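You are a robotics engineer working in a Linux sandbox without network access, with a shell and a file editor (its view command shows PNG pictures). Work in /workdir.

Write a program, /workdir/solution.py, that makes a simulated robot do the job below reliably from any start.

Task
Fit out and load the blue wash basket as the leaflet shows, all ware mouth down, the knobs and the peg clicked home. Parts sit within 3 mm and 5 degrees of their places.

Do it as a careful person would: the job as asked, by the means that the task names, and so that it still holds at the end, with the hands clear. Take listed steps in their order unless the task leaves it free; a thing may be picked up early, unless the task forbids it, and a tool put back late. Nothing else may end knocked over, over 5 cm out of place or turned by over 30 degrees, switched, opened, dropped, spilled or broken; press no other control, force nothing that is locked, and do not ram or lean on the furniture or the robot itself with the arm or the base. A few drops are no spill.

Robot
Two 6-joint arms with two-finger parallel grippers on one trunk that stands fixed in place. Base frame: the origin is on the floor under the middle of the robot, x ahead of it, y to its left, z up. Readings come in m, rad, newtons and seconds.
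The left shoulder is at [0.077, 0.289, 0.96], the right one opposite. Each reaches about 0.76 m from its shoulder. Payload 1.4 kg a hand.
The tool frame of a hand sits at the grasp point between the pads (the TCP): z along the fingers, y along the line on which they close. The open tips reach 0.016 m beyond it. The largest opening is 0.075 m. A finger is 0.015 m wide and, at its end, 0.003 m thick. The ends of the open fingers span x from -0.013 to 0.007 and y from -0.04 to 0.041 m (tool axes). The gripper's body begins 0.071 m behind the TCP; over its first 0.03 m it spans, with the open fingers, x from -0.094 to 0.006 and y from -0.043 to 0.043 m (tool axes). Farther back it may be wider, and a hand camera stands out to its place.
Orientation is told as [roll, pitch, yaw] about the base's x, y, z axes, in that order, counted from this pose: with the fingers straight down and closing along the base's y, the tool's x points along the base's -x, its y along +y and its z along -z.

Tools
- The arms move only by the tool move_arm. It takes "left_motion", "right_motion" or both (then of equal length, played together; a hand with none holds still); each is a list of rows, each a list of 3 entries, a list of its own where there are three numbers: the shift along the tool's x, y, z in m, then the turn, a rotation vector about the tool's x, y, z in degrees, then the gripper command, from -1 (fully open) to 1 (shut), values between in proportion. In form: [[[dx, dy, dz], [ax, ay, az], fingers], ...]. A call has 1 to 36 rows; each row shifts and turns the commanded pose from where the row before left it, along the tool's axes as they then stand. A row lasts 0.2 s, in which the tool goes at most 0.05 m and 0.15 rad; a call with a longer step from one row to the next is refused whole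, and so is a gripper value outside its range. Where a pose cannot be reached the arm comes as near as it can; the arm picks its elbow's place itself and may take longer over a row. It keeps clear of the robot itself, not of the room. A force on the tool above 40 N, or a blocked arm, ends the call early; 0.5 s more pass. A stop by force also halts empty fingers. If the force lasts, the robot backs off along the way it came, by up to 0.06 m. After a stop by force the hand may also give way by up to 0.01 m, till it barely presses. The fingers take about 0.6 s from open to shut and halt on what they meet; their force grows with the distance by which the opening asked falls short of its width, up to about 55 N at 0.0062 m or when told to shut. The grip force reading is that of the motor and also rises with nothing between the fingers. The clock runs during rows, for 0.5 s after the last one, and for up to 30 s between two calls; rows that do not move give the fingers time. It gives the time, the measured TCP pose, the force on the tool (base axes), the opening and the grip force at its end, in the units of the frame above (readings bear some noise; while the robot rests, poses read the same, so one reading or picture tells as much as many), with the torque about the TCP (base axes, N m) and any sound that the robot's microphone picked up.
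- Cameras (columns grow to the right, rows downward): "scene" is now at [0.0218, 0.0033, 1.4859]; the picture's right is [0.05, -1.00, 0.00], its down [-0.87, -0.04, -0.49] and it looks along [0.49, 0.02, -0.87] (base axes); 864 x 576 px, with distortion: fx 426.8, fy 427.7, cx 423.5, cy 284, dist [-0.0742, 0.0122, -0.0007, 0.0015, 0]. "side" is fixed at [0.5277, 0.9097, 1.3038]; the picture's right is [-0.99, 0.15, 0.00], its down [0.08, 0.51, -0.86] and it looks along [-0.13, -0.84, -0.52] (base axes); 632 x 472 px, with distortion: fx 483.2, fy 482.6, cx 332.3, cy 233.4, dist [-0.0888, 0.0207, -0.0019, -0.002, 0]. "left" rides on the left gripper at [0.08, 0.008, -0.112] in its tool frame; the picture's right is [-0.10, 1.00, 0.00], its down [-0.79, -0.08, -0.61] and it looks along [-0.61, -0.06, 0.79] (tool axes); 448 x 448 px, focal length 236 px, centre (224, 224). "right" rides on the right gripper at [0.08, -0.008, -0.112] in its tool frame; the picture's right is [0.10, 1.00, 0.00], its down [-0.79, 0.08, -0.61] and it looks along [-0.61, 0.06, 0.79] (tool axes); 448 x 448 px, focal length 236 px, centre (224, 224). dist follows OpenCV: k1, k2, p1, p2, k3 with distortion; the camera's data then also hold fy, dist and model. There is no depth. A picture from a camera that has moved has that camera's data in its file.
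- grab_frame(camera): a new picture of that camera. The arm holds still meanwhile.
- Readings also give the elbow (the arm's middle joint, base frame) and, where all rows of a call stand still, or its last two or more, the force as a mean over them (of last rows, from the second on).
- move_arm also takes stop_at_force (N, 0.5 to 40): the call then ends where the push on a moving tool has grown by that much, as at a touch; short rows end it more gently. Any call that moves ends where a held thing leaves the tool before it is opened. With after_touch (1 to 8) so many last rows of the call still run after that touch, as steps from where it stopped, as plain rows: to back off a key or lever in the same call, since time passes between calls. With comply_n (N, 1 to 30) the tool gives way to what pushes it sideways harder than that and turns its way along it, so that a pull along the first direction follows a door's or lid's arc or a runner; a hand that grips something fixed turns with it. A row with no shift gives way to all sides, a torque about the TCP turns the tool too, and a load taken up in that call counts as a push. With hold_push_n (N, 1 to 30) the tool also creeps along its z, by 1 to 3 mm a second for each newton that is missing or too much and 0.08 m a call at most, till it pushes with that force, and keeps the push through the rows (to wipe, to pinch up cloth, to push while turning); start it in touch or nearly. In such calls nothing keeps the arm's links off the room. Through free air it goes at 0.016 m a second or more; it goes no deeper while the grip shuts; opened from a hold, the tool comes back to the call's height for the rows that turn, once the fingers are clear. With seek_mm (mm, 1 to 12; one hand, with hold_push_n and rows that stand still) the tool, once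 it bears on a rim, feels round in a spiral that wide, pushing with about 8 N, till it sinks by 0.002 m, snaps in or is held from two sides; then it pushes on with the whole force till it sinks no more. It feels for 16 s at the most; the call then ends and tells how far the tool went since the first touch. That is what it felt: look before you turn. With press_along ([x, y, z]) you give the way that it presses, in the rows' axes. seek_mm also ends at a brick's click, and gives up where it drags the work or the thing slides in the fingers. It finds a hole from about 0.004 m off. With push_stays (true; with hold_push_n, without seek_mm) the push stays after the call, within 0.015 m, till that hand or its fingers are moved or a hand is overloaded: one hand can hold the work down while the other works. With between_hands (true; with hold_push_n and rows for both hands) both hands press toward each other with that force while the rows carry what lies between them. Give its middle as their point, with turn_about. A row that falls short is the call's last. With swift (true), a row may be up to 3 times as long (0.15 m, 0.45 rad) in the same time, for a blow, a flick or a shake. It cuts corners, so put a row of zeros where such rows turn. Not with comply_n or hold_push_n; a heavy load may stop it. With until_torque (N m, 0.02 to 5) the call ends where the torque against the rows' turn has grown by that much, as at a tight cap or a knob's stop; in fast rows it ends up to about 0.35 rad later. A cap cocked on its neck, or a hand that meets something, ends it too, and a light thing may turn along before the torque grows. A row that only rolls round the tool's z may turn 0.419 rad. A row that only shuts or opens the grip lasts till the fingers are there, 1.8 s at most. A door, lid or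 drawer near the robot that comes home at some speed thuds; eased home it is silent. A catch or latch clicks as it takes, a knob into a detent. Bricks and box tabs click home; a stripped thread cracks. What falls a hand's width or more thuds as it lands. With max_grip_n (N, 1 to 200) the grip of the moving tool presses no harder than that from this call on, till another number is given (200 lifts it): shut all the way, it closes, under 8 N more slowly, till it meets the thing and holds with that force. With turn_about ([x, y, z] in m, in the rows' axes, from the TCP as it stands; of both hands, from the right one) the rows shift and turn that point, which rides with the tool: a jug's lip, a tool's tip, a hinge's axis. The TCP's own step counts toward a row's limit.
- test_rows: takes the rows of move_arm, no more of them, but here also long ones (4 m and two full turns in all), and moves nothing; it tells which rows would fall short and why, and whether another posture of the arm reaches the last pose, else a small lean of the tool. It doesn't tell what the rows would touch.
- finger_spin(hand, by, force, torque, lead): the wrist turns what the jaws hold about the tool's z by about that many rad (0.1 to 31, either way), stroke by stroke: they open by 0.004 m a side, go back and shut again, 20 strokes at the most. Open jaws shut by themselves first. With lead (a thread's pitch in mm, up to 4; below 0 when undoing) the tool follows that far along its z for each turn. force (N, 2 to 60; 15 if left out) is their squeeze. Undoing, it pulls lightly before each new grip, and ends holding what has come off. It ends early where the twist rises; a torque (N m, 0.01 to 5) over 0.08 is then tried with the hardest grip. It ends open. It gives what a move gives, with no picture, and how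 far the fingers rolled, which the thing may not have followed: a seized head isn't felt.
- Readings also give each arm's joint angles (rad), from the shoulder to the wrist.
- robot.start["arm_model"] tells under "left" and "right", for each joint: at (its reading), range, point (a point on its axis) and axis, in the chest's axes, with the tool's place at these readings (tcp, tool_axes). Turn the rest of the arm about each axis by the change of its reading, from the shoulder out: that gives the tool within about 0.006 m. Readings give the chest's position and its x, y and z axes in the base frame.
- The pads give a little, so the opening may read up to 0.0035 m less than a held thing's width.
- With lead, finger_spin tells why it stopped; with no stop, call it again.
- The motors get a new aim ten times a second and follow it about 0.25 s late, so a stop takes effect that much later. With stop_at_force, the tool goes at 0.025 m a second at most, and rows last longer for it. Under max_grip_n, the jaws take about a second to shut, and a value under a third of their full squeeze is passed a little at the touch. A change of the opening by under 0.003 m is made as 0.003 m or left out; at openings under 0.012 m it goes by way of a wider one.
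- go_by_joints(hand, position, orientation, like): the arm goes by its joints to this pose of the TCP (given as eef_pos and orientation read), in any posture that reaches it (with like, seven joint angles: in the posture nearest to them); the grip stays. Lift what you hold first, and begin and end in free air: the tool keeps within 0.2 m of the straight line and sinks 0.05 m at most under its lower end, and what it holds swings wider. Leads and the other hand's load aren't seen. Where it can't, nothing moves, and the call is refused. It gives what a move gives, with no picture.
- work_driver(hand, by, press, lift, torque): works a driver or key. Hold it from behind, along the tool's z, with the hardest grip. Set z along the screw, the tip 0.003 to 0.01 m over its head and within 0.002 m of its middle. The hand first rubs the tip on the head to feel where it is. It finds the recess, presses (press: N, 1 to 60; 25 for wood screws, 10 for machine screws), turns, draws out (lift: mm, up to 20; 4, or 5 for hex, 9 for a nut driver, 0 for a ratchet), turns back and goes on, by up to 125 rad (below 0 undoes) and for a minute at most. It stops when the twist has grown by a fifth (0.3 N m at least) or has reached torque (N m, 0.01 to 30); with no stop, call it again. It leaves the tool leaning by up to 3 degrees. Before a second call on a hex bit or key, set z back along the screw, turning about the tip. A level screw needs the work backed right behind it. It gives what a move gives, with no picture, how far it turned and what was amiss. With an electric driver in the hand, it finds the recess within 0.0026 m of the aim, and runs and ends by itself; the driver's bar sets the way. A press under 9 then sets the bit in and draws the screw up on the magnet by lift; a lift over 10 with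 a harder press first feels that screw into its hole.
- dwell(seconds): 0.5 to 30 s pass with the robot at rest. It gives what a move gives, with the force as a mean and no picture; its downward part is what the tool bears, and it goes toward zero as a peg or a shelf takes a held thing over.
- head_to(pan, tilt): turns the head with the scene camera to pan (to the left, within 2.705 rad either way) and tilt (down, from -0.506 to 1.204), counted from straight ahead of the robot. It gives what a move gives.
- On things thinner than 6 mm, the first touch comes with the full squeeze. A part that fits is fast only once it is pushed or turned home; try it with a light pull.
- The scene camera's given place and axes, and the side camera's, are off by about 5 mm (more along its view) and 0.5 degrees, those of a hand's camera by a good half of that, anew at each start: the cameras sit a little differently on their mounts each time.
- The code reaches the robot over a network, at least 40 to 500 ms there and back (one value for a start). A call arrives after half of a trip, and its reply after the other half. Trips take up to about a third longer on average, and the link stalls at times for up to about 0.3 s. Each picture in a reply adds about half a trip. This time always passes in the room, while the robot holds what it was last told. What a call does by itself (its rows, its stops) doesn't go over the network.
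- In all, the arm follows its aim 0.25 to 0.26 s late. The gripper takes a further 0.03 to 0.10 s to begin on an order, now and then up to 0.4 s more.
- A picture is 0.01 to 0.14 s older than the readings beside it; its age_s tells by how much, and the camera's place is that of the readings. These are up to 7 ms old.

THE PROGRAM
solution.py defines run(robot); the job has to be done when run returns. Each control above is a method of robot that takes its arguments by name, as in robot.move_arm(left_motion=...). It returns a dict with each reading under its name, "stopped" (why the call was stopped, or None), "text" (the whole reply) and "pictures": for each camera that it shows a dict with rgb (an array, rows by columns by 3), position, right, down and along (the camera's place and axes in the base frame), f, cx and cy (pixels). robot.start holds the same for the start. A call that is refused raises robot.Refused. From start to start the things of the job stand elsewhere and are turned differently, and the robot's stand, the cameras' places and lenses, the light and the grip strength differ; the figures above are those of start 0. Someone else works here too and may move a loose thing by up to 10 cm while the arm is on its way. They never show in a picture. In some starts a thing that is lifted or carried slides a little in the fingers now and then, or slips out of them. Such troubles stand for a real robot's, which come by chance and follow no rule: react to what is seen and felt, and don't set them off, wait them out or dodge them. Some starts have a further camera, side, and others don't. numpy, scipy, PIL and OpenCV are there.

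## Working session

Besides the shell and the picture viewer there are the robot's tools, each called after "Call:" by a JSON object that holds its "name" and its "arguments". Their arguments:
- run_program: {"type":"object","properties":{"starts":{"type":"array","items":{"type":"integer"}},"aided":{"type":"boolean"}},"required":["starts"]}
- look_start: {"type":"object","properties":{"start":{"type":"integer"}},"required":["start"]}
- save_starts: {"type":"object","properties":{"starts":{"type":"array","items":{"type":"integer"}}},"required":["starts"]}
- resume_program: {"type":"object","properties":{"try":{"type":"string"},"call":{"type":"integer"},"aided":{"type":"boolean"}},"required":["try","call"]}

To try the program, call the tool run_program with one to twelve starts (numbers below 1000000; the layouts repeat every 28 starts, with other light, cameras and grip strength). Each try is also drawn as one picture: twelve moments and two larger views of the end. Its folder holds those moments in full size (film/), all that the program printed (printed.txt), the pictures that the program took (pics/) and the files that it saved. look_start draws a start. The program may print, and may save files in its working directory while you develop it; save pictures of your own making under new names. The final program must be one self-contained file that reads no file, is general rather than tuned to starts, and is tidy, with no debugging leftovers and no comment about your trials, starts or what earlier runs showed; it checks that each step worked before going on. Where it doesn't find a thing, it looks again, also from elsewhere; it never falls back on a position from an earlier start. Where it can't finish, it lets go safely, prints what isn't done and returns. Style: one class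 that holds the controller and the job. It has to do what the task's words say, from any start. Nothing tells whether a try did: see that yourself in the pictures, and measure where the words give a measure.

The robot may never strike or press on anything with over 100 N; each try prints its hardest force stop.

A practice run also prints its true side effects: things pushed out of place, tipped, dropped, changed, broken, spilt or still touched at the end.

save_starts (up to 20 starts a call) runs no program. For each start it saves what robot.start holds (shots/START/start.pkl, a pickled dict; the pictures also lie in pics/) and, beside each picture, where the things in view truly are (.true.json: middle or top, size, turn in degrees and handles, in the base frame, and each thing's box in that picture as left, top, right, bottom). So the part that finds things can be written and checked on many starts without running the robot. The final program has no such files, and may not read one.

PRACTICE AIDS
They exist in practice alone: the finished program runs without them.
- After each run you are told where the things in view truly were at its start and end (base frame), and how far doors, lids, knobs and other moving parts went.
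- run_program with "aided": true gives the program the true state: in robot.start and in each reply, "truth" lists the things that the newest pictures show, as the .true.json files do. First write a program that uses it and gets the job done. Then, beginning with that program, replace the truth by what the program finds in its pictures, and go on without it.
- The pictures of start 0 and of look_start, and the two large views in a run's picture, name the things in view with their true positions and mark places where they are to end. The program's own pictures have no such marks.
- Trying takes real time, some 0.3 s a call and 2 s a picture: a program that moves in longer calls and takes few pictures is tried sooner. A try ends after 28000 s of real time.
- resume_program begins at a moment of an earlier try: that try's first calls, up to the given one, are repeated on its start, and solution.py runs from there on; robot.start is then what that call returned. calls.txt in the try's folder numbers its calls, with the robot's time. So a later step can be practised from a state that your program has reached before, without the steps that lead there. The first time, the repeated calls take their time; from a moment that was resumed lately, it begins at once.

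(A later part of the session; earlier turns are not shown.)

```bash
cd /workdir; cat src/d_*.py src/e_*.py
```

```text
# ---------------------------------------------------------------- pictures

CONTRAST = {"blue": (-1, 0, 1), "orange": (1, -0.8, -0.2), "yellow": (0, 1, -1), "red": (1, -1, 0),
            "green": (-1, 1, 0), "purple": (0.5, -1, 0.5), "dark": (-0.33, -0.34, -0.33), "white": (0.5, 0.5, 0)}
HUES = {"blue": (205, 240), "orange": (11, 32), "yellow": (36, 62), "red": (-12, 10), "green": (105, 165),
        "purple": (262, 315)}


def make_view(picture):
    """A picture as a white-balanced pinhole view, with the camera's pose as it was read."""
    rgb, f = picture["rgb"].astype(np.float32), picture["f"]
    K = np.array([[f, 0, picture["cx"] - 0.5], [0, f, picture["cy"] - 0.5], [0, 0, 1]])
    valid = np.ones(rgb.shape[:2], np.uint8)
    if "dist" in picture:
        lens = K.copy()
        lens[1, 1] = picture.get("fy", f)
        maps = cv2.initUndistortRectifyMap(lens, np.array(picture["dist"]), None, K, rgb.shape[1::-1], cv2.CV_32FC1)
        rgb = cv2.remap(rgb, *maps, cv2.INTER_CUBIC).clip(0, 255)
    valid[:2], valid[-2:], valid[:, :2], valid[:, -2:] = 0, 0, 0, 0
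    some = rgb[::6, ::6].reshape(-1, 3)
    grey = some[(some.min(1) > 0.7 * some.max(1)) & (some.min(1) > 60) & (some.max(1) < 240)]
    if len(grey) > 50:
        rgb /= np.median(grey / grey.mean(1, keepdims=True), axis=0).astype(np.float32)
    axes = Rotation.from_matrix(np.array([picture[k] for k in ("right", "down", "along")]).T).as_matrix()
    return Record(rgb=rgb, f=f, centre=K[:2, 2], T=pose(picture["position"], axes), valid=valid, cache={})


def project(view, T, points):
    """The pixels of points given in the frame T."""
    p = apply(inv(view.T) @ T, points)
    return view.centre + view.f * p[..., :2] / np.maximum(p[..., 2:], 0.01)


def on_plane(view, pixels, z):
    """Where the rays through the pixels meet the level plane at height z."""
    xy = (np.asarray(pixels, float) - view.centre) / view.f
    rays = np.concatenate([xy, np.ones_like(xy[..., :1])], -1) @ view.T[:3, :3].T
    return view.T[:3, 3] + rays * (z - view.T[2, 3]) / np.minimum(rays[..., 2:], -1e-3)


def sample(image, pixels, border=cv2.BORDER_REPLICATE):
    flat = pixels.reshape(-1, 2).astype(np.float32)
    padded = np.vstack([flat, np.zeros((256 - len(flat) % 256, 2), np.float32)]).reshape(-1, 256, 2)
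    values = cv2.remap(image, padded, None, cv2.INTER_LINEAR, borderMode=border)
    return values.reshape((-1,) + image.shape[2:])[:len(flat)].reshape(pixels.shape[:-1] + image.shape[2:])


def is_valid(view, pixels):
    return sample(view.valid, pixels, cv2.BORDER_CONSTANT) > 0


def contrast(view, colour):
    """A picture in which things of that colour are bright; for steel and grey, all three channels."""
    if colour not in view.cache:
        image = view.rgb @ np.float32(CONTRAST[colour]) if colour in CONTRAST else view.rgb
        view.cache[colour] = cv2.GaussianBlur(image, (0, 0), 0.6)
    return view.cache[colour]


def colour_mask(view, colour):
    if "hsv" not in view.cache:
        view.cache["hsv"] = cv2.cvtColor(cv2.GaussianBlur(view.rgb, (0, 0), 0.7), cv2.COLOR_RGB2HSV)
    hue, saturation, value = cv2.split(view.cache["hsv"])
    coloured = (saturation > 0.42) & (saturation * value > 16)
    if colour in HUES:
        low, high = HUES[colour]
        return (coloured & ((hue - low) % 360 < high - low)).astype(np.uint8)
    if colour != "dark":
        return (~coloured).astype(np.uint8)
    size = int(0.045 * view.f / (view.T[2, 3] - TABLE)) | 1
    around = cv2.morphologyEx(cv2.blur(value, (5, 5)), cv2.MORPH_CLOSE, np.ones((size, size)))
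    return (~coloured & (value < 0.6 * around) & (value < 0.6 * np.percentile(value[::8, ::8], 85))).astype(np.uint8)


def fill_hull(image, pixels, value):
    hull = cv2.convexHull(np.clip(pixels, -2000, 3000).astype(np.float32))
    cv2.fillConvexPoly(image, np.round(hull * 16).astype(np.int32), value, cv2.LINE_8, 4)


def without(view, hulls, T, border=1):
    """The view with the silhouette of those convex pieces left out."""
    covered = np.zeros_like(view.valid)
    for corners in hulls:
        if apply(inv(view.T) @ T, corners)[:, 2].min() > 0.01:
            fill_hull(covered, project(view, T, corners), 1)
    return Record(**{**vars(view), "valid": view.valid * (1 - cv2.dilate(covered, np.ones((3, 3)), iterations=border))})


def without_spheres(view, spheres):
    valid = view.valid.copy()
    for (x, y, z), radius in zip(apply(inv(view.T), spheres[:, :3]), spheres[:, 3]):
        if z > 0.05:
            cv2.circle(valid, (view.centre + view.f * np.array([x, y]) / z).astype(int), int(view.f * radius / z) + 1, 0, -1)
    return Record(**{**vars(view), "valid": valid})


def outline(view, hulls, T, spacing=4.0):
    """Points on the silhouette of a union of convex pieces, and its outward normals in the picture."""
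    rings = []
    for corners in hulls:
        pixels = project(view, T, corners)
        order = cv2.convexHull(pixels.astype(np.float32), returnPoints=False)[:, 0]
        step = np.roll(pixels[order], -1, 0) - pixels[order]
        rings.append((corners[order], pixels[order], step, unit(np.c_[step[:, 1], -step[:, 0]])))
    points, normals = [], []
    for ring in rings:
        corners, pixels, step, normal = ring
        run = np.r_[0, np.cumsum(np.linalg.norm(step, axis=1) + 1e-9)]
        at = np.linspace(0, run[-1], int(np.clip(run[-1] / spacing, 24, 300)), endpoint=False)
        i = np.searchsorted(run, at, "right") - 1
        t = ((at - run[i]) / (run[i + 1] - run[i]))[:, None]
        beyond = pixels[i] + t * step[i] + 0.4 * normal[i]
        free = np.ones(len(at), bool)
        for other in rings:
            if other is not ring:
                free &= (beyond @ other[3].T - (other[1] * other[3]).sum(1)).max(1) > 0
        points.append((corners[i] + t * (np.roll(corners, -1, 0)[i] - corners[i]))[free])
        normals.append(normal[i][free])
    return np.vstack(points), np.vstack(normals)


def edge_normals(view, edges, T):
    pixels = project(view, T, edges[:, :3])
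    along = project(view, T, edges[:, :3] + 1e-4 * edges[:, 3:6]) - pixels
    outward = project(view, T, edges[:, :3] + 1e-4 * edges[:, 6:]) - pixels
    normals = unit(np.c_[along[:, 1], -along[:, 0]])
    return edges[:, :3], normals * np.sign((normals * outward).sum(1))[:, None]


def find_edges(view, image, pixels, normals, reach):
    """How far along each normal the image falls (or, in colour, changes) most steeply, and how steeply."""
    step = max(0.5, reach / 16)
    s = np.arange(-reach - 2 * step, reach + 2.1 * step, step)
    line = pixels[:, None] + s[:, None] * normals[:, None]
    values = sample(image, line)
    fall = values[:, :-2] - values[:, 2:]
    if image.ndim == 3:
        fall = np.linalg.norm(fall, axis=2)
    fall, s = fall * is_valid(view, line)[:, 1:-1], s[1:-1]
    peaks = (fall[:, 1:-1] >= fall[:, :-2]) & (fall[:, 1:-1] > fall[:, 2:])
    k = (fall[:, 1:-1] * peaks * np.exp(-0.5 * (s[1:-1] / reach) ** 2)).argmax(1) + 1
    i = np.arange(len(k))
    a, b, c = fall[i, k - 1], fall[i, k], fall[i, k + 1]
    between = np.clip(0.5 * (a - c) / np.minimum(a - 2 * b + c, -1e-6), -1, 1)
    return s[k] + step * between, np.maximum(b, 0) * peaks[i, k - 1]


def doubt(shift, turn, T=None):
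    """A pose's covariance from its spread along and about its own axes or, with T, those that T is given in."""
    axes = np.eye(6) if T is None else np.kron(np.eye(2), T[:3, :3].T)
    return axes @ np.diag(np.r_[np.ones(3) * shift, np.ones(3) * turn] ** 2) @ axes.T


def fit_edges(view, image, model, T, covariance, reaches, solids=(), prior=None, strong=20.0):
    """Moves the pose T till the model's edge points lie on the image's edges.

    model(T) gives the points and their normals; the covariance tells how far the pose may lie from the prior.
    Blur makes things look a little swollen or shrunk, so that is fitted too. The result holds the pose,
    the information that the image gave, and the share of the edges found.
    """
    prior, weight, swell = T if prior is None else prior, np.linalg.inv(covariance), 0.0
    result = Record(T=T, score=0.0, count=0, information=np.zeros((6, 6)))
    for reach in reaches:
        points, normals = model(T)
        pixels = project(view, T, points)
        seen = is_valid(view, pixels) & (apply(inv(view.T) @ T, points)[:, 2] > 0.02)
        seen[seen] = ~hidden(view.T[:3, 3], apply(T, points[seen]), solids)
        if seen.sum() < 8:
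            return result
        points, normals, pixels = points[seen], normals[seen], pixels[seen]
        offset, strength = find_edges(view, image, pixels, normals, reach)
        target, trust = pixels + offset[:, None] * normals, np.clip(strength / strong, 0, 1) ** 2
        noise = 0.35 + 0.12 * reach
        for scale in (4 * noise, 2 * noise, noise, noise):
            C = inv(view.T) @ T
            p = apply(C, points)
            error = ((target - project(view, T, points)) * normals).sum(1)
            g = np.c_[normals, -(normals * p[:, :2]).sum(1) / p[:, 2]] * view.f / p[:, 2:] @ C[:3, :3]
            J = np.c_[g, np.cross(points, g)]
            w = trust / (1 + ((error - swell) / scale) ** 2) ** 2 / noise**2 * min(0.5, 150 / len(points))
            share = w / (w.sum() + 1 / 0.4**2)
            weighted = (J - share @ J) * w[:, None]
            information = J.T @ weighted
            step = np.linalg.solve(information + weight, weighted.T @ error - weight @ to_vector(inv(prior) @ T))
            T, swell = T @ to_pose(step), share @ (error - J @ step)
        found = np.sqrt(trust) * np.exp(-0.5 * ((error - np.clip(swell, -0.5, 0.5)) / (1.5 * noise)) ** 2)
        result = Record(T=T, score=found.mean(), count=found.sum(), information=information,
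                        pixels=pixels, normals=normals, found=found, swell=swell)
    return result


def visible_edges(view, edges, form):
    """A model for fit_edges: those of the edges that the thing itself does not hide."""
    def model(T):
        return edge_normals(view, edges[~hidden(view.T[:3, 3], apply(T, edges[:, :3]), [(form, T)])], T)
    return model


def fit_basket(view, T, covariance, solids=(), coarse=False):
    """The basket's pose from its silhouette (if coarse), then its rim and handles, then the floor's holes."""
    start = T
    if coarse:
        size = int(0.016 * view.f / np.linalg.norm(view.T[:3, 3] - T[:3, 3])) | 1
        mask = cv2.morphologyEx(colour_mask(view, "blue"), cv2.MORPH_CLOSE,
                                cv2.getStructuringElement(cv2.MORPH_ELLIPSE, (size, size)))
        T = fit_edges(view, cv2.GaussianBlur(100 * mask.astype(np.float32), (0, 0), size / 10),
                      lambda T: outline(view, BASKET.hulls, T), T, covariance,
                      [3 * size, 2 * size, size, 0.6 * size, 0.3 * size + 1], solids).T
    image = contrast(view, "blue")
    rim = fit_edges(view, image, visible_edges(view, BASKET_TOP_EDGES, BASKET), T, covariance, [7, 5, 3], solids, start)
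    fit = fit_edges(view, image, visible_edges(view, np.vstack([BASKET.edges, BASKET_TOP_EDGES]), BASKET), rim.T,
                    covariance, [4, 3, 2, 2], solids, start)
    fit.rim = rim.score
    return fit


def find_basket(view, like=None):
    """The basket's pose from the scene camera, or None. Which way round it is goes by the socket, or is like that."""
    mask = cv2.morphologyEx(colour_mask(view, "blue"), cv2.MORPH_CLOSE, np.ones((5, 5)))
    n, _, stats, middles = cv2.connectedComponentsWithStats(mask)
    fits = []
    for i in 1 + np.argsort(-stats[1:, 4])[:2]:
        if stats[i, 4] > 1500:
            middle = on_plane(view, middles[i], TABLE + 0.025)
            fits += [fit_basket(view, pose([*middle[:2], TABLE], rz(turn)),
                                doubt([0.03, 0.03, 0.002], [0.004, 0.004, 0.4]), coarse=True)
                     for turn in rad(np.arange(0, 180, 18))]
    best = max(fits, key=lambda fit: fit.count, default=None)
    if best is None or best.score < 0.15:
        return None
    T = pose([*best.T[:2, 3], TABLE], rz(yaw_of(best.T)))
    right_way = socket_evidence(view, best.T) > 0 if like is None else T[:3, 0] @ like[:3, 0] > 0
    return T if right_way else T @ pose(turn=rz(np.pi))


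def socket_evidence(view, T):
    """Above zero when the white ring with its dark hole shows where the pose puts it, not opposite."""
    image, values = contrast(view, "white"), []
    for y in (-POST, POST):
        middles = np.array([[dx, y + dy, RIM] for dx in (-0.002, 0, 0.002) for dy in (-0.002, 0, 0.002)])
        ring = sample(image, project(view, T, middles[:, None] + 0.0075 * circle(12)))
        hole = sample(image, project(view, T, middles[:, None] + 0.002 * circle(4))).mean(1)
        values.append((np.percentile(ring, 20, axis=1) - hole).max())
    return values[0] - values[1]


def attitudes(kind, fallen):
    """The ways in which a part can rest on a level surface: as it is to end and, if fallen, others."""
    if not kind.round:
        turns = [rz(a) for a in rad(np.arange(0, 180, 3))]
        return turns + [turn @ rx(np.pi / 2) for turn in turns] * fallen
    return [np.eye(3)] + ([rx(np.pi)] + [rz(a) @ ry(np.pi / 2) for a in rad(np.arange(0, 360, 20))]) * fallen


def resting_height(kind, turn):
    if kind is PEG and abs(turn[2, 2]) < 0.8:
        return 0.01
    return -(kind.corners @ turn[2]).min()


def scan(view, kind, turns, support, allowed):
    """Slides the part's silhouette over the picture; gives (score, pose) for its best places, best first."""
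    mask = colour_mask(view, kind.form.colour)
    soft = cv2.GaussianBlur(mask.astype(np.float32), (0, 0), 0.7)
    pixel = (view.T[2, 3] - TABLE) / view.f
    stride = max(1, int(0.003 / pixel + 0.5)) if kind.form.colour != "steel" else max(2, int(0.003 / pixel))
    spots = np.argwhere((cv2.dilate(mask, np.ones((3, 3))) * view.valid)[::stride, ::stride])[:, ::-1] * float(stride)
    spots = spots[allowed(on_plane(view, spots, TABLE + TRAY_TOP + kind.below))]
    tiles, found = (spots // 48) @ [1, 100], []
    for tile in np.unique(tiles):
        at = spots[tiles == tile]
        ground = support(on_plane(view, at.mean(0), TABLE + TRAY_TOP + kind.below))
        for turn in turns:
            z = ground + resting_height(kind, turn)
            T = pose(on_plane(view, at.mean(0), z), turn)
            points, normals = outline(view, kind.form.hulls, T, 0.008 / pixel)
            rim = (project(view, T, points) - at.mean(0))[::1 + len(points) // 60]
            step = normals[::1 + len(points) // 60] * max(1.0, 0.7 * stride)
            inner, outer = at[:, None] + rim - step, at[:, None] + rim + step
            seen = is_valid(view, outer)
            if kind.form.colour == "steel":
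                image = contrast(view, "steel")
                edge = np.minimum(np.linalg.norm(sample(image, inner) - sample(image, outer), axis=2) / 40, 1)
                edge *= sample(soft, inner)
            else:
                edge = sample(soft, inner) - sample(soft, outer)
            body = sample(soft, at[:, None] + 0.6 * rim)
            score = (edge * seen).sum(1) / (seen.sum(1) + 0.2 * (~seen).sum(1)) * (0.3 + 0.7 * body.mean(1))
            for i in np.argsort(-score)[:1 if len(turns) > 2 else 4]:
                found.append((score[i], pose(on_plane(view, at[i], z), turn)))
    return sorted(found, key=lambda f: -f[0])


def fit_part(view, kind, T, covariance, reach, solids=()):
    """Refines a part's pose from up to reach pixels away."""
    reaches, colour = [r for r in (24, 16, 11, 7, 4.5) if r <= reach] + [3], kind.form.colour
    fit = Record(T=T)
    if kind is GRID:
        edges = kind.form.edges
        for stage in (reaches, [3, 2, 2]):
            bars = edges[:, :3] - 0.0025 * edges[:, 6:]
            pixels = project(view, fit.T, bars)
            pixels = pixels[is_valid(view, pixels) & ~hidden(view.T[:3, 3], apply(fit.T, bars), solids)]
            grey = np.median(sample(view.rgb, pixels), axis=0) if len(pixels) else 0
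            image = -np.sqrt(((contrast(view, "grey") - grey) ** 2).sum(2) + 25)
            fit = fit_edges(view, image, visible_edges(view, edges, kind.form), fit.T, covariance, stage, solids, T, 14)
    else:
        for stage, image in ((reaches, colour), ([2.5, 2], "steel" if kind in WARE else colour)):
            fit = fit_edges(view, contrast(view, image), lambda T: outline(view, kind.form.hulls, T, 2.5), fit.T,
                            covariance, stage, solids, T, 14)
        if fit.count:
            inside = fit.pixels - fit.normals * (3 if kind.round else 1.2) * min(1, 0.3 / (view.T[2, 3] - TABLE) + 0.2)
            inside = inside[is_valid(view, inside)]
            fit.score *= min(1, 1.4 * sample(colour_mask(view, colour), inside).sum() / max(1, len(inside)))
    fit.covariance = np.linalg.inv(np.linalg.inv(covariance) + fit.information)
    return fit


def track_part(view, kind, T, covariance, loose, solids=()):
    """The best fit near the expected pose or, when that is not a clear one, as far off as loose allows."""
    fit = fit_part(view, kind, T, covariance, 7, solids)
    for reach, share in ((11, 0.25), (24, 1)):
        if fit.score < 0.75:
            other = fit_part(view, kind, T, covariance + share * loose, reach, solids)
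            fit = other if other.score > 1.1 * fit.score + 0.02 else fit
    return fit


def find_part(view, kind, support, allowed, known=(), fallen=False):
    """Fits of a part of that kind that rests where allowed says and is none of the known solids, best first."""
    colour, height = kind.form.colour, view.T[2, 3] - TABLE
    for form, T in known:
        if form.colour == colour or colour not in HUES and form.colour in ("grey", "dark", "steel"):
            view = without(view, form.hulls, T)
    guesses = scan_grid(view, allowed) if kind is GRID else scan(view, kind, attitudes(kind, fallen), support, allowed)
    fits, tried, lean = [], [], 0.25 if fallen and height < 0.4 else 0.02
    for score, T in guesses:
        if len(tried) > 4 + 8 * fallen or score < 0.2:
            break
        if all(np.linalg.norm(T[:3, 3] - other[:3, 3]) > 0.012 or T[:3, 2] @ other[:3, 2] < 0.85 for other in tried):
            tried.append(T)
            fit = fit_part(view, kind, T, doubt([0.006, 0.006, 0.003], [lean, lean, 0.2], T), 3 + 1.2 / height, known)
            fit.rank = fit.score * score
            fits.append(fit)
    return sorted((fit for fit in fits if fit.score > 0.3), key=lambda fit: -fit.rank)


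def scan_grid(view, allowed):
    """Matches the grid's pattern of edges with a view of the table from above; gives (score, pose)."""
    cell, z = 0.002, TABLE + TRAY_TOP + 0.004
    ground = np.stack(np.meshgrid(np.arange(0.1, 1.0, cell), np.arange(-0.45, 0.85, cell), [z], indexing="ij"), -1)[:, :, 0]
    wanted = allowed(ground.reshape(-1, 3)).reshape(ground.shape[:2])
    pixels = project(view, np.eye(4), ground)
    top = sample(contrast(view, "white"), pixels)
    energy = np.sqrt(np.hypot(cv2.Sobel(top, -1, 1, 0, ksize=1), cv2.Sobel(top, -1, 0, 1, ksize=1)))
    energy *= sample(colour_mask(view, "grey") * view.valid, pixels, cv2.BORDER_CONSTANT)
    edges, found = GRID_SHAPE.edges, []
    marks = np.vstack([edges[:, :3] + t * edges[:, 3:6] for t in (-0.003, -0.001, 0.001, 0.003)])
    for angle in rad(np.arange(0, 180, 3)):
        template = np.zeros((151, 151), np.float32)
        template[tuple(np.round((marks @ rz(angle).T)[:, :2] / cell + 75).astype(int).T)] = 1
        match = cv2.matchTemplate(energy, cv2.GaussianBlur(template, (0, 0), 0.7), cv2.TM_CCOEFF_NORMED)
        match *= wanted[75:-75, 75:-75] * (match == cv2.dilate(match, np.ones((7, 7))))
        for i in np.argsort(-match, axis=None)[:3]:
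            row, column = np.unravel_index(i, match.shape)
            found.append((match[row, column], pose(ground[row + 75, column + 75] + 0.009 * UP, rz(angle))))
    return sorted(found, key=lambda f: -f[0])
```

```bash
cd /workdir; cat src/f_*.py src/g_*.py
```

```text
# ---------------------------------------------------------------- controller and job

FRICTION = rad([0.15, 0.85, 0.5, 0.4, 0.33, 0.35])
BACKLASH = rad([0.15, 0.04, 0.04, 0.03, 0.04, 0.1])
STIFFNESS = np.array([80, 80, 80, 11, 10, 10])
ARM_SPREAD = np.r_[rad([0.6, 0.6, 1.0, 3.0, 1.8, 2.2]), 0.012, 0.006, 0.004]
LOOK_NOISE = doubt(0.0007, rad(0.15))
HOVER = 0.05
POKES = np.vstack([np.zeros((2, 2)), 0.002 * circle(6)[:, :2], 0.004 * circle(10)[:, :2]])
PARKED = {"left": pose([0.24, 0.36, 1.06], tool_axes(0, rad(30))), "right": pose([0.24, -0.3, 1.06], tool_axes(0, rad(30)))}


class BasketLoader:
    """Drives both arms, keeps track of every part, and does the leaflet's steps in their order."""

    def __init__(self, robot):
        self.robot, self.reply = robot, robot.start
        self.arms = {}
        for hand in SIDE:
            read = self.read_pose(hand)
            self.arms[hand] = Record(
                command=read, q=inverse(hand, read), lag=np.array([-FRICTION, FRICTION]), play=np.zeros(6),
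                grip=-1.0, mount=CAMERA_IN_TOOL[hand], mounts=[], local=np.eye(4), looks=0, watching=None)
        # The filter's state: each arm's joint offsets and shift, then the basket's x, y and turn.
        self.state = np.zeros(21)
        self.covariance = np.diag(np.r_[ARM_SPREAD, ARM_SPREAD, 0.002, 0.002, 0.006] ** 2)
        self.parts, self.trays, self.fixtures, self.bounds, self.mirages = [], [], [], [STAND], []
        self.numbers, self.clicks = count(), 0

    # ------------------------------------------------------------ where things are

    def read_pose(self, hand):
        turn = Rotation.from_euler("xyz", self.reply[hand + "_orientation"]).as_matrix()
        return pose(self.reply[hand + "_eef_pos"], turn @ FINGERS_DOWN)

    def errors(self, hand, state=None):
        own = (self.state if state is None else state)[0 if hand == "left" else 9:]
        return own[:6], own[6:9]

    def modelled_pose(self, hand, q, state=None):
        offsets, shift = self.errors(hand, state)
        return shifted(forward(hand, q - self.arms[hand].play + offsets), shift)

    def tool(self, hand):
        arm = self.arms[hand]
        return self.modelled_pose(hand, arm.q) @ arm.local

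    def joints(self, hand, T):
        """The joint angles, as they would read, that put the tool truly at T; None when out of reach."""
        offsets, shift = self.errors(hand)
        q = inverse(hand, shifted(T @ inv(self.arms[hand].local), -shift))
        return None if q is None else q - offsets

    def opening(self, hand):
        return self.reply[hand + "_grip_width"]

    def basket(self, state=None):
        x, y, turn = (self.state if state is None else state)[18:]
        return pose([x, y, TABLE], rz(turn))

    def frame(self, name):
        """A part's pose is kept in the frame of what carries it: the table, the basket or a hand."""
        return np.eye(4) if name == "table" else self.basket() if name == "basket" else self.tool(name)

    def pose_of(self, part):
        return self.frame(part.frame) @ part.T

    def set_pose(self, part, T, frame=None):
        inside = np.abs(apply(inv(self.basket()), T[:3, 3])[:2]).max() < POST + 0.006
        part.frame = frame or ("basket" if inside else "table")
        part.T = inv(self.frame(part.frame)) @ T

    def held(self, hand):
        return next((part for part in self.parts if part.frame == hand), None)

    def things(self, *but):
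        return [(part.kind.form, self.pose_of(part)) for part in self.parts if part not in but]

    def standing(self, *but):
        """All that stands on the table or the trays."""
        return self.fixtures + [(BASKET, self.basket())] + self.things(*but)

    def obstacles(self, *but):
        return [TABLE_TOP] + self.bounds + self.trays + self.standing(*but)

    def support(self, point):
        """The height of the table, a tray or the basket's floor under the point."""
        probe = np.array([[*point[:2], TABLE + 0.004]])
        return TABLE + TRAY_TOP * (not self.trays or distance(probe, self.trays + [(BASKET, self.basket())])[0] < 0)

    # ------------------------------------------------------------ moving

    def take_joints(self, hand, q):
        arm = self.arms[hand]
        if q is not None:
            arm.play, arm.q = np.clip(arm.play + q - arm.q, -BACKLASH, BACKLASH), q

    def send(self, hand, commands, **options):
        """Plays a list of commanded poses, one or more rows each. Tells whether all were played."""
        arm, rows, last = self.arms[hand], [], self.arms[hand].command
        for T in commands:
            step = to_vector(inv(last) @ T)
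            n = int(max(np.linalg.norm(step[:3]) / 0.048, np.linalg.norm(step[3:]) / 0.145)) + 1
            for i in range(n):
                shift = to_pose(step * i / n)[:3, :3].T @ step[:3] / n
                rows.append([shift.tolist(), np.degrees(step[3:] / n).tolist(), float(arm.grip)])
            last = T
        for i in range(0, len(rows), 36):
            self.reply = self.robot.move_arm(**{hand + "_motion": rows[i:i + 36]}, **options)
            heard = self.reply["text"].lower().partition("heard")[2]
            self.clicks += "snap" in heard or "click" in heard
            for side in SIDE:
                self.take_joints(side, inverse(side, self.read_pose(side)))
            if self.reply["stopped"]:
                arm.command = self.read_pose(hand)
                return False
        arm.command = last
        return True

    def drive(self, hand, path, rest=1, free=True):
        """Follows a path of joint angles, leading each joint by its friction, which it learns in free air."""
        arm = self.arms[hand]
        start, before = arm.q, arm.q - arm.play
        aim = inverse(hand, arm.command)
        aim, way, commands = start.copy() if aim is None else aim, np.zeros(6), []
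        for q in path:
            moves = np.abs(q - before) > rad(0.04)
            way[moves] = np.sign(q - before)[moves]
            before = np.where(moves, q, before)
            aim = np.where(way == 0, aim, q + way * BACKLASH + np.where(way > 0, arm.lag[1], arm.lag[0]))
            commands.append(forward(hand, np.clip(aim, JOINT_LOW, JOINT_HIGH)))
        played = self.send(hand, commands + commands[-1:] * rest)
        if played and free and np.linalg.norm(self.reply[hand + "_wrist_force"]) < 4:
            for j in np.flatnonzero(way):
                side, gain = int(way[j] > 0), 0.35 if abs(arm.q[j] - start[j]) < rad(6) else 0.15
                change = gain * np.clip(aim[j] - arm.q[j] - arm.lag[side, j], -FRICTION[j], FRICTION[j])
                arm.lag[side, j] += change
                arm.lag[1 - side, j] += 0.4 * change
            arm.lag = np.clip(arm.lag, [-2 * FRICTION, -0.2 * FRICTION], [0.2 * FRICTION, 2 * FRICTION])
        return played

    def glide(self, hand, T, speed=0.012, **options):
        """Moves the tool straight to T, by speed metres a row, easing in at the end."""
        now = self.tool(hand)
        step = to_vector(inv(now) @ T)
        n = int(max(np.linalg.norm(step[:3]) / speed, np.linalg.norm(step[3:]) / (6 * speed)) + 0.8)
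        shares = [*np.arange(1, n) / n, 1 - 0.3 / n, 1] if n else [1]
        path = [self.joints(hand, now @ to_pose(step * share)) for share in shares]
        if any(q is None for q in path) or np.minimum(path[-1] - JOINT_LOW, JOINT_HIGH - path[-1]).min() < 0:
            return False
        return self.drive(hand, path, **options)

    def settle(self, hand, T, points, within):
        """Glides to T, and again till these points of the tool lie that near to where they belong."""
        for _ in range(4):
            if not self.glide(hand, T):
                return False
            off = np.linalg.norm((apply(self.tool(hand), points) - apply(T, points))[:, :2], axis=1).max()
            if off < within:
                break
        return off < within + 0.004

    def push(self, hand, T, point, forces):
        """Keeps the tool at T and bears straight down on a point of it, with each of the forces for a row."""
        q = self.joints(hand, T)
        if q is None:
            return False
        heights = np.array([apply(forward(hand, q + 1e-4 * e), point)[2] for e in np.eye(7, 6)])
        lever = (heights[6] - heights[:6]) / 1e-4
        return self.drive(hand, [q + force * lever / STIFFNESS for force in forces], free=False)

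    def route(self, hand, T):
        """The joint path to T that goes up as far as the things on the way need, across, and down."""
        arm, part = self.arms[hand], self.held(hand)
        ends, goal, routes = (self.tool(hand), T), self.joints(hand, T), []
        for level in np.arange(min(end[2, 3] for end in ends), 1.14, 0.02):
            vias = [self.raised(hand, end, level - end[2, 3]) if level > end[2, 3] else end for end in ends]
            vias = [None if via is None else self.joints(hand, via) for via in vias]
            if goal is None or any(q is None for q in vias):
                continue
            across = [self.modelled_pose(hand, q) for q in [vias[0]] + joint_path(*vias)]
            spheres = self.spheres(hand, across, self.opening(hand), part)
            room, apart = gaps(spheres, self.obstacles(part)).min(), sphere_gaps(spheres, self.other_arm(hand)).min()
            routes.append(Record(room=min(room, 0.018), apart=apart, path=(
                joint_path(arm.q, vias[0], 0.07) + joint_path(*vias) + joint_path(vias[1], goal, 0.06))))
            if room >= 0.018:
                break
        return max(routes, key=lambda route: route.room, default=None)

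    def travel(self, hand, T):
        """Goes to T through free air, after the other hand has made way if it has to."""
        arm = self.arms[hand]
        arm.local, arm.watching = np.eye(4), None
        route = self.route(hand, T)
        if route and route.apart < 0.045 and T is not PARKED[hand] and not self.held(OTHER[hand]):
            self.park(OTHER[hand])
        return bool(route) and self.drive(hand, route.path)

    def park(self, hand):
        for _ in range(2):
            if np.linalg.norm(self.tool(hand)[:3, 3] - PARKED[hand][:3, 3]) > 0.05:
                self.travel(hand, PARKED[hand])

    def set_fingers(self, hand, opening, **options):
        arm = self.arms[hand]
        grip, arm.grip = arm.grip, np.clip(1 - 2 * opening / FULL_OPENING, -1, 1)
        if grip != arm.grip:
            self.send(hand, [arm.command], **options)

    # ------------------------------------------------------------ planning

    def posture_cost(self, hand, T):
        """How awkward the arm's posture is with the tool at T; infinite when it cannot be had."""
        q = self.joints(hand, T)
        if q is None:
            return np.inf
        margins = np.minimum(q - JOINT_LOW, JOINT_HIGH - q)
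        if margins.min() < 0.06 or q[2] < 0.44:
            return np.inf
        return (3 * max(0, 1 - margins.min() / 0.3) ** 2 + 3 * max(0, (0.9 - q[2]) / 0.4) ** 2
                + 0.25 * q[5] ** 2 + 0.6 * (q[4] - np.pi / 2) ** 2)

    def raised(self, hand, T, height, slant=0.8):
        """T lifted by that height and drawn toward the shoulder as far as the reach needs, or None."""
        inward = unit(np.array([0.06 - T[0, 3], 0.3 * SIDE[hand] - T[1, 3], 0]))
        for pull in np.arange(0, slant * height + 1e-6, 0.003):
            lifted = shifted(T, height * UP + pull * inward)
            if self.posture_cost(hand, lifted) < np.inf:
                return lifted
        return None

    def spheres(self, hand, poses, opening, part=None):
        """For each tool pose, spheres that stand for the hand, the wrist and the part that the hand holds."""
        own, (offsets, shift), spheres = hand_spheres(hand, opening), self.errors(hand), []
        if part:
            own = np.vstack([own, np.c_[apply(part.T, part.kind.surface), np.zeros(len(part.kind.surface))]])
        for T in poses:
            q = self.joints(hand, T)
            arm = np.zeros((4, 4)) if q is None else arm_spheres(hand, q + offsets) + [*shift, 0]
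            spheres.append(np.vstack([np.c_[apply(T, own[:, :3]), own[:, 3]], arm]))
        return np.array(spheres)

    def other_arm(self, hand):
        other = OTHER[hand]
        return self.spheres(other, [self.tool(other)], self.opening(other))[0]

    def holds(self, hand, part, T, grasps, straight, seating=False):
        """For each grasp, the cost of the best way to hold the part at T with it, and that way's spin.

        The hand has to come straight from above, or may slant. For seating, its camera has to see the part's side.
        """
        kind, solids, best = part.kind, self.bounds + self.standing(part), []
        for G, width in grasps:
            ways = []
            tools = T @ kind.spins @ G
            usable = (tools[:, 2, 2] < -0.4) & (np.abs(tools[:, 2, 1]) < 0.1 + abs(T[2, 2]) * np.hypot(*T[:2, 2]))
            usable &= tools[:, 2, 0] < (0.24 if seating else 1)
            for spin, tool in zip(kind.spins[usable], tools[usable]):
                lean = np.arccos(min(1, -tool[2, 2]))
                cost = self.posture_cost(hand, tool) + (lean / rad(27 if straight else 35)) ** 2 + 3 * tool[2, 1] ** 2
                top = self.raised(hand, tool, HOVER, 0.05 if straight else 0.35) if cost < np.inf else None
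                if top is not None:
                    ways.append((cost + 0.3 * self.posture_cost(hand, top), spin, tool, top))
            best.append((np.inf, None))
            if ways:
                poses = [X for _, _, tool, top in ways for X in (tool, shifted(tool, (top - tool)[:3, 3] / 2))]
                spheres = self.spheres(hand, poses, width + kind.leeway)
                room, above = (gaps(spheres, group).reshape(-1, 2).min(1) for group in (solids, [TABLE_TOP] + self.trays))
                body = gaps(spheres[::2, FINGER_SPHERES:], [TABLE_TOP, (kind.form, T)] + self.trays + solids)
                room = np.minimum(room, body - 0.003)
                costs = ([way[0] for way in ways] + np.where(room > 0, 5 * np.maximum(0, 1 - room / 0.012) ** 2, np.inf)
                         + np.where(above > -0.006, 4 * np.maximum(0, 0.5 - above / 0.004), np.inf))
                best[-1] = (costs.min(), ways[costs.argmin()][1])
        return best

    def stages(self, part):
        """Free places where the part can be set down, to be taken up again in another way."""
        kind, now = part.kind, self.pose_of(part)
        if not kind.round:
            return []
        solids, places = self.obstacles(part), []
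        if kind in WARE and now[2, 2] > 0.8:
            cells = [self.basket() @ pose([x, y, FLOOR + kind.below]) for x in (-CELL, 0, CELL) for y in (-CELL, 0, CELL)]
            places = [T for T in cells if distance(T[None, :3, 3], self.things(part))[0] > 0.027]
        lying = kind is PEG or now[2, 2] < -0.8
        turns = [rz(a) @ ry(np.pi / 2) for a in rad(np.arange(0, 360, 30))] if lying else [np.eye(3)]
        size, spots = np.linalg.norm(kind.corners[:, :None if lying else 2], axis=1).max(), []
        for x in np.arange(-0.205, 0.1, 0.02):
            for y in np.arange(-0.09, 0.5, 0.02):
                middle = apply(self.trays[0][1], [x, y, 0])
                middle[2] = self.support(middle)
                ring = middle + circle(12) * (size + 0.008)
                gaps = distance(np.vstack([ring + 0.011 * UP, ring + 0.03 * UP, ring - 0.004 * UP]), solids).reshape(3, -1)
                if gaps[:2].min() > 0.0105 and gaps[2].max() < 0 and np.linalg.norm((middle - now[:3, 3])[:2]) > 0.02:
                    spots.append(middle)
        spots.sort(key=lambda p: np.hypot(p[0] - 0.36, p[1]))
        for spot in spread_out(spots, 0.05)[:12 if lying else 6]:
            places += [pose(spot + resting_height(kind, turn) * UP, turn) for turn in turns]
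        return places

    def plan(self, parts, place):
        """The cheapest next move that brings one of the parts to the place, at once or by way of a stage."""
        def table(part, T, straight, seating=False):
            return [way for hand in SIDE for way in self.holds(hand, part, T, kind.grasps, straight, seating)]

        def leg(begin, end):
            costs = [a[0] + b[0] for a, b in zip(begin, end)]
            return min(costs), int(np.argmin(costs))

        kind, moves = parts[0].kind, []
        for part in parts:
            begin = [(cost + 3 * part.tried.count(way), spin)
                     for way, (cost, spin) in enumerate(table(part, self.pose_of(part), part.frame == "basket"))]
            end = table(part, self.basket() @ place, True, True)
            moves.append((*leg(begin, end), part, begin, end, None))
        if min(move[0] for move in moves) > 7:
            _, _, part, begin, end, _ = min(moves, key=lambda move: min(way[0] for way in move[3]))
            for T in self.stages(part) if part.stagings < 3 else []:
                middle = table(part, T, True)
                cost, way = leg(begin, middle)
                moves.append((cost + leg(middle, end)[0] + 2, way, part, begin, end, T))
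        cost, way, part, begin, _, stage = min(moves, key=lambda move: move[0])
        if cost == np.inf:
            return None
        G, width = kind.grasps[way % len(kind.grasps)]
        return Record(part=part, hand=list(SIDE)[way // len(kind.grasps)], grip=begin[way][1] @ G, width=width, way=way,
                      target=Record(frame="basket", T=place, place=place) if stage is None else self.stage_at(stage), cost=cost)

    def stage_at(self, T):
        stage = Record(place=None)
        self.set_pose(stage, T)
        return stage
```

```bash
cd /workdir; cat src/h_*.py
```

```text
    # ------------------------------------------------------------ looking

    def look(self, hand):
        """A picture from a hand, placed by the calibrated arm, with the fingers masked out."""
        arm = self.arms[hand]
        view = make_view(self.robot.grab_frame(camera=hand)["pictures"][hand])
        self.take_joints(hand, inverse(hand, view.T @ inv(CAMERA_IN_TOOL[hand])))
        view.valid[300:] = 0
        view.T, fingers = arm.mount, finger_hulls(self.opening(hand))
        if len(arm.mounts) < 7 and self.opening(hand) > 0.07:
            fit = fit_edges(view, -40 * np.log(8 - contrast(view, "dark")), lambda T: outline(view, fingers, T, 3),
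                            np.eye(4), doubt(0.006, 1e-5), [24, 16, 10, 5, 3, 2], strong=8)
            if fit.score > 0.5:
                arm.mounts.append(arm.mount[:3, 3] - fit.T[:3, 3])
                view.T = arm.mount = pose(np.median(arm.mounts, axis=0), arm.mount[:3, :3])
        view = without(view, fingers, np.eye(4), 2)
        view.T, view.hand, other = self.tool(hand) @ arm.mount, hand, OTHER[hand]
        view = without(view, finger_hulls(self.opening(other)), self.tool(other), 2)
        return without_spheres(view, self.other_arm(hand)[FINGER_SPHERES:])

    def watch(self, hand, part):
        """A picture of a part at the basket from aside, by the hand that is idle; None if the basket is not made out."""
        arm, point = self.arms[hand], self.pose_of(part)[:3, 3]
        if arm.watching is not None and np.linalg.norm(point - arm.watching) < 0.06:
            view = self.look(hand)
        else:
            self.set_fingers(hand, FULL_OPENING)
            aim = 0.6 * point + 0.4 * self.basket()[:3, 3]
            view = self.look_at(hand, aim, 0.26 if part.kind.round else 0.32, 0, 30, part, apart=0.07)
            arm.watching = point
        fit = self.match_basket(view)
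        if fit is None:
            arm.watching = None
            return None
        view.T = self.basket() @ inv(fit.T) @ view.T
        return view

    def look_at(self, hand, point, away, yaw=0.0, tilt=0.0, part=None, apart=-1.0):
        """Brings a hand's camera to a clear view of the point, as near to the wished one as it can, and looks."""
        azimuth, choices = np.arctan2(point[1] - 0.3 * SIDE[hand], point[0] - 0.06), []
        solids, other = self.obstacles(), OTHER[hand]
        screens = self.standing(part) + [(hand_shape(self.opening(other)), self.tool(other))]
        for more_yaw, more_tilt, farther in product((0, 20, -20, 45, -45, 80, -80), (0, -15, 12, 25, 35), (1, 1.2, 1.5, 2)):
            turn = tool_axes(azimuth + rad(yaw + more_yaw), rad(tilt + more_tilt))
            eye = point - turn @ [-0.39, 0, 0.92] * away * farther
            T = pose(eye - turn @ self.arms[hand].mount[:3, 3], turn)
            cost = 0.4 * self.posture_cost(hand, T) + abs(more_yaw) / 30 + abs(more_tilt) / 15 + 4 * (farther - 1)
            if part and cost < np.inf:
                cost += 8 * hidden(eye, apply(self.pose_of(part), part.kind.surface) + 0.003 * UP, screens).mean()
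            choices.append((cost, T))
        for cost, T in sorted(choices, key=lambda choice: choice[0]):
            margin = 0.02 if self.arms[hand].looks > 1 else 0.04
            spheres = self.spheres(hand, [T], self.opening(hand))
            if cost < np.inf and gaps(spheres, solids)[0] > margin and sphere_gaps(spheres, self.other_arm(hand))[0] > apart:
                self.travel(hand, T)
                break
        return self.look(hand)

    def match_basket(self, view):
        """The basket's fit in a hand's view, or None."""
        B, solids = self.basket(), self.things()
        fit = fit_basket(view, B, doubt(0.004, 0.012), solids)
        if self.arms[view.hand].looks < 2 or fit.score < 0.45 or fit.rim < 0.35:
            other = fit_basket(view, B, doubt(0.02, 0.08), solids, coarse=True)
            fit = other if other.score + other.rim > fit.score + fit.rim + 0.05 else fit
        return fit if fit.score + fit.rim > 0.55 and fit.rim > 0.2 and fit.count > 30 else None

    def sight_basket(self, view):
        """Fits the basket in a hand's view and updates the arm's calibration and the basket's place by it."""
        hand, B, fit = view.hand, self.basket(), self.match_basket(view)
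        arm = self.arms[hand]
        if fit is None:
            return False
        if arm.looks > 3:
            jump = to_vector(inv(B) @ fit.T)[[0, 1, 5]]
            self.covariance[18:, 18:] += np.diag(np.square([0.0002, 0.0002, 0.001]) + 0.3 * jump[[1, 0, 2]] ** 2 + 0.3 * jump**2)
        seen = inv(self.tool(hand)) @ fit.T

        def misfit(state):
            return to_vector(inv(self.modelled_pose(hand, arm.q, state)) @ self.basket(state) @ inv(seen))

        lever = np.kron(np.eye(2), seen[:3, :3])
        lever[:3, 3:] = np.cross(seen[:3, 3], seen[:3, :3].T).T
        noise = lever @ np.linalg.inv(fit.information + np.eye(6)) @ lever.T + LOOK_NOISE
        state = self.state
        for _ in range(3):
            error = misfit(state)
            H = np.array([misfit(state + 1e-5 * e) - error for e in np.eye(21)]).T / 1e-5
            gain = self.covariance @ H.T @ np.linalg.inv(H @ self.covariance @ H.T + noise)
            state = self.state - gain @ (error + H @ (self.state - state))
        self.state, self.covariance = state, self.covariance - gain @ H @ self.covariance
        arm.local = to_pose(LOOK_NOISE @ np.linalg.solve(noise, misfit(state)))
        arm.looks += 1
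        view.T = self.tool(hand) @ arm.mount
        return True

    def sight_part(self, view, part, more_doubt):
        """Fits a part near where it is thought to be, and updates its pose by that."""
        T = self.pose_of(part)
        if part.frame in SIDE:
            loose = doubt([0.005, 0.0005, 0.005], [0.01, 0.12, 0.01], part.T)
        elif part.frame == "basket" and part.kind in DIVIDERS:
            loose = doubt([0, 0.004, 0.006], [0.05, 0.08, 0.05])
        else:
            loose = doubt([0.012, 0.012, 0], [0, 0, 0.12], T)
        fit = track_part(view, part.kind, T, part.covariance + more_doubt, loose, self.standing(part))
        if fit.score < 0.35:
            return False
        part.covariance = fit.covariance
        self.set_pose(part, fit.T, part.frame)
        return True

    def scene_views(self):
        """Views of the table from the head, with both hands out of the way."""
        for hand in SIDE:
            self.park(hand)
        for pan, tilt in ((0.1, 1.0), (-0.3, 0.95), (0.45, 0.95)):
            self.robot.head_to(pan=pan, tilt=tilt)
            yield make_view(self.robot.grab_frame(camera="scene")["pictures"]["scene"])

    def hand_views(self):
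        """Views of the table from the hands, for what the head cannot see."""
        for hand, x, y in (("right", -0.15, 0), ("right", 0.03, -0.05), ("right", -0.08, 0.22), ("left", -0.08, 0.28),
                           ("left", -0.1, 0.55), ("left", 0.05, 0.55)):
            yield self.look_at(hand, apply(self.trays[0][1], [x, y, 0]), 0.3)

    def on_table(self, points):
        if not self.trays:
            return (np.abs(points[..., 0] - self.basket()[0, 3]) < 0.27) & (np.abs(points[..., 1] - 0.08) < 0.6)
        x, y = (points - self.trays[0][1][:3, 3])[..., :2].T
        return (x > -0.265) & (x < np.where(y > 0.45, 0.2, 0.125)) & (y > -0.27) & (y < 0.85)

    def collect(self, view, kind, allowed, fallen=False):
        """Adds the parts of that kind that are missed and show in the view. Tells whether all are known now."""
        def unseen(points):
            return allowed(points) & (distance(points, [(KNOB.form, T) for T in self.mirages]) > 0.01)

        while len(self.of_kind(kind)) < len(kind.places):
            fits = find_part(view, kind, self.support, unseen, self.standing(), fallen)
            if not fits or fits[0].rank < (0.33 if kind is KNOB else 0.15):
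                return False
            T = fits[0].T
            part = Record(number=next(self.numbers), kind=kind, place=None, stagings=0, tried=[], clicked=False,
                          examined=not fallen and kind is not KNOB)
            self.set_pose(part, self.at_rest(part, T) if part.examined else T)
            part.covariance = doubt([0.005, 0.005, 0.001], [0.003, 0.003, 0.03], T)
            self.parts.append(part)
        return True

    def at_rest(self, part, T):
        """The pose T made level, and set on the surface under it."""
        ground = TABLE + TRAY_TOP if part.kind is PEG else self.support(T[:3, 3])
        return pose([*T[:2, 3], ground + part.kind.below], rz(yaw_of(T)))

    def of_kind(self, kind):
        return [part for part in self.parts if part.kind is kind]

    def survey(self):
        """Finds the basket, the parts and the trays that these stand on."""
        def by_the_ware(points):
            return np.linalg.norm(points[:, :2] - np.mean([T[:2, 3] for T in ware], axis=0), axis=1) < 0.145

        B = None
        for view in self.scene_views():
            B = find_basket(view) if B is None else B
            if B is None:
                continue
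            self.state[18:] = [*B[:2, 3], yaw_of(B)]
            found = [self.collect(view, kind, self.on_table) for kind in (TASTING_CUP, MILK_POT, *DIVIDERS, GRID)]
            ware = [self.pose_of(part) for part in self.parts if part.kind in WARE]
            if len(ware) >= 4:
                found.append(self.collect(view, SAUCE_POT, by_the_ware))
                self.place_trays()
                found += [self.collect(view, KNOB, self.on_table), self.collect(view, PEG, self.on_table, True)]
                if all(found):
                    break
        return len(self.trays) == 2

    def place_trays(self):
        """The ware stands in three rows of three on its tray, and the dividers side by side in their rack."""
        ware = np.array([self.pose_of(part)[:3, 3] for part in self.parts if part.kind in WARE])
        steps = (ware[:, None] - ware).reshape(-1, 3)
        steps = steps[np.abs(np.linalg.norm(steps, axis=1) - WARE_PITCH) < 0.012]
        turn = rz(np.median(wrap(np.arctan2(steps[:, 1], steps[:, 0]), np.pi / 2)) if len(steps) else 0)
        middle = turn @ np.median(ware @ turn, axis=0)
        self.trays = [(WARE_TRAY, pose([*middle[:2], TABLE], turn))]
        self.bounds = [STAND, (BACKDROP, pose([*middle[:2], TABLE]))]
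        plates = [self.pose_of(part) for part in self.parts if part.kind in DIVIDERS]
        if plates:
            turn = rz(np.median([wrap(yaw_of(T) + np.pi / 2, np.pi) for T in plates]))
            self.trays.append((RACK_TRAY, pose([*np.mean([T[:2, 3] for T in plates], axis=0), TABLE], turn)))
        self.fixtures = [(form, T) for form, (_, T) in zip((PEG_HOLDER, RAILS), self.trays)]

    def search(self, kind):
        """Looks for the missed parts of that kind, from the head and then from the hands."""
        return any(self.collect(view, kind, self.on_table, fallen=True)
                   for view in chain(self.scene_views(), self.hand_views()))

    def find_basket_again(self, hand):
        """Looks for the basket after it was not where it was thought to be."""
        for view in self.scene_views():
            B = find_basket(view, self.basket())
            if B is not None:
                self.move_basket_estimate(B)
                if self.sight_basket(self.look_at(hand, B[:3, 3], 0.27)):
                    return True
        return False

    def move_basket_estimate(self, B):
        self.state[18:] = [*B[:2, 3], yaw_of(B)]
        self.covariance[18:, 18:] += np.diag(np.square([0.01, 0.01, 0.05]))

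    def calibrate(self, hand):
        """Learns how an arm's readings are off, from views of the basket in different postures."""
        self.set_fingers(hand, FULL_OPENING)
        for yaw, tilt in ((0, 15), (60, 0), (-60, 10), (0, -5), (0, 32), (30, 10), (-30, 20)):
            view = self.look_at(hand, self.basket()[:3, 3] + 0.02 * UP, 0.27, yaw, tilt)
            if not self.sight_basket(view):
                self.find_basket_again(hand)
            if self.arms[hand].looks >= 5:
                return True
        return self.arms[hand].looks >= 3

    def examine(self, part):
        """Looks at a part from two sides to settle where and how it lies. Forgets it if it is not there."""
        kind, point = part.kind, self.pose_of(part)[:3, 3]
        hand = "left" if point[1] > 0.03 else "right"
        self.set_fingers(hand, FULL_OPENING)
        away = 0.14 + 2 * np.abs(kind.corners).max() ** 1.2
        views = [self.look_at(hand, point, away, yaw, 0, part) for yaw in (-40, 40)]
        solids, best = self.standing(part), (0.9, None)
        for first, second in (views, views[::-1]):
            for fit in find_part(first, kind, self.support, lambda points: np.linalg.norm(points - point, axis=1) < 0.06,
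                                 solids, fallen=True):
                other = fit_part(second, kind, fit.T, fit.covariance + 3 * LOOK_NOISE, 11, solids)
                fit = fit_part(first, kind, other.T, other.covariance + 3 * LOOK_NOISE, 5, solids)
                score = fit.score + other.score + 0.04 * (other.T[2, 2] > 0.85)
                best = (score, other) if score > best[0] else best
        if best[1] is None:
            self.parts.remove(part)
            self.mirages += [pose(point)] * (not part.tried)
            return False
        T, part.covariance, part.examined = best[1].T, best[1].covariance, True
        if T[2, 2] > 0.98 and abs(self.at_rest(part, T)[2, 3] - T[2, 3]) < 0.005:
            T = self.at_rest(part, T)
            part.covariance = doubt([0.002, 0.002, 0.0005], [0.008, 0.008, 0.02])
        self.set_pose(part, T)
        return True
```

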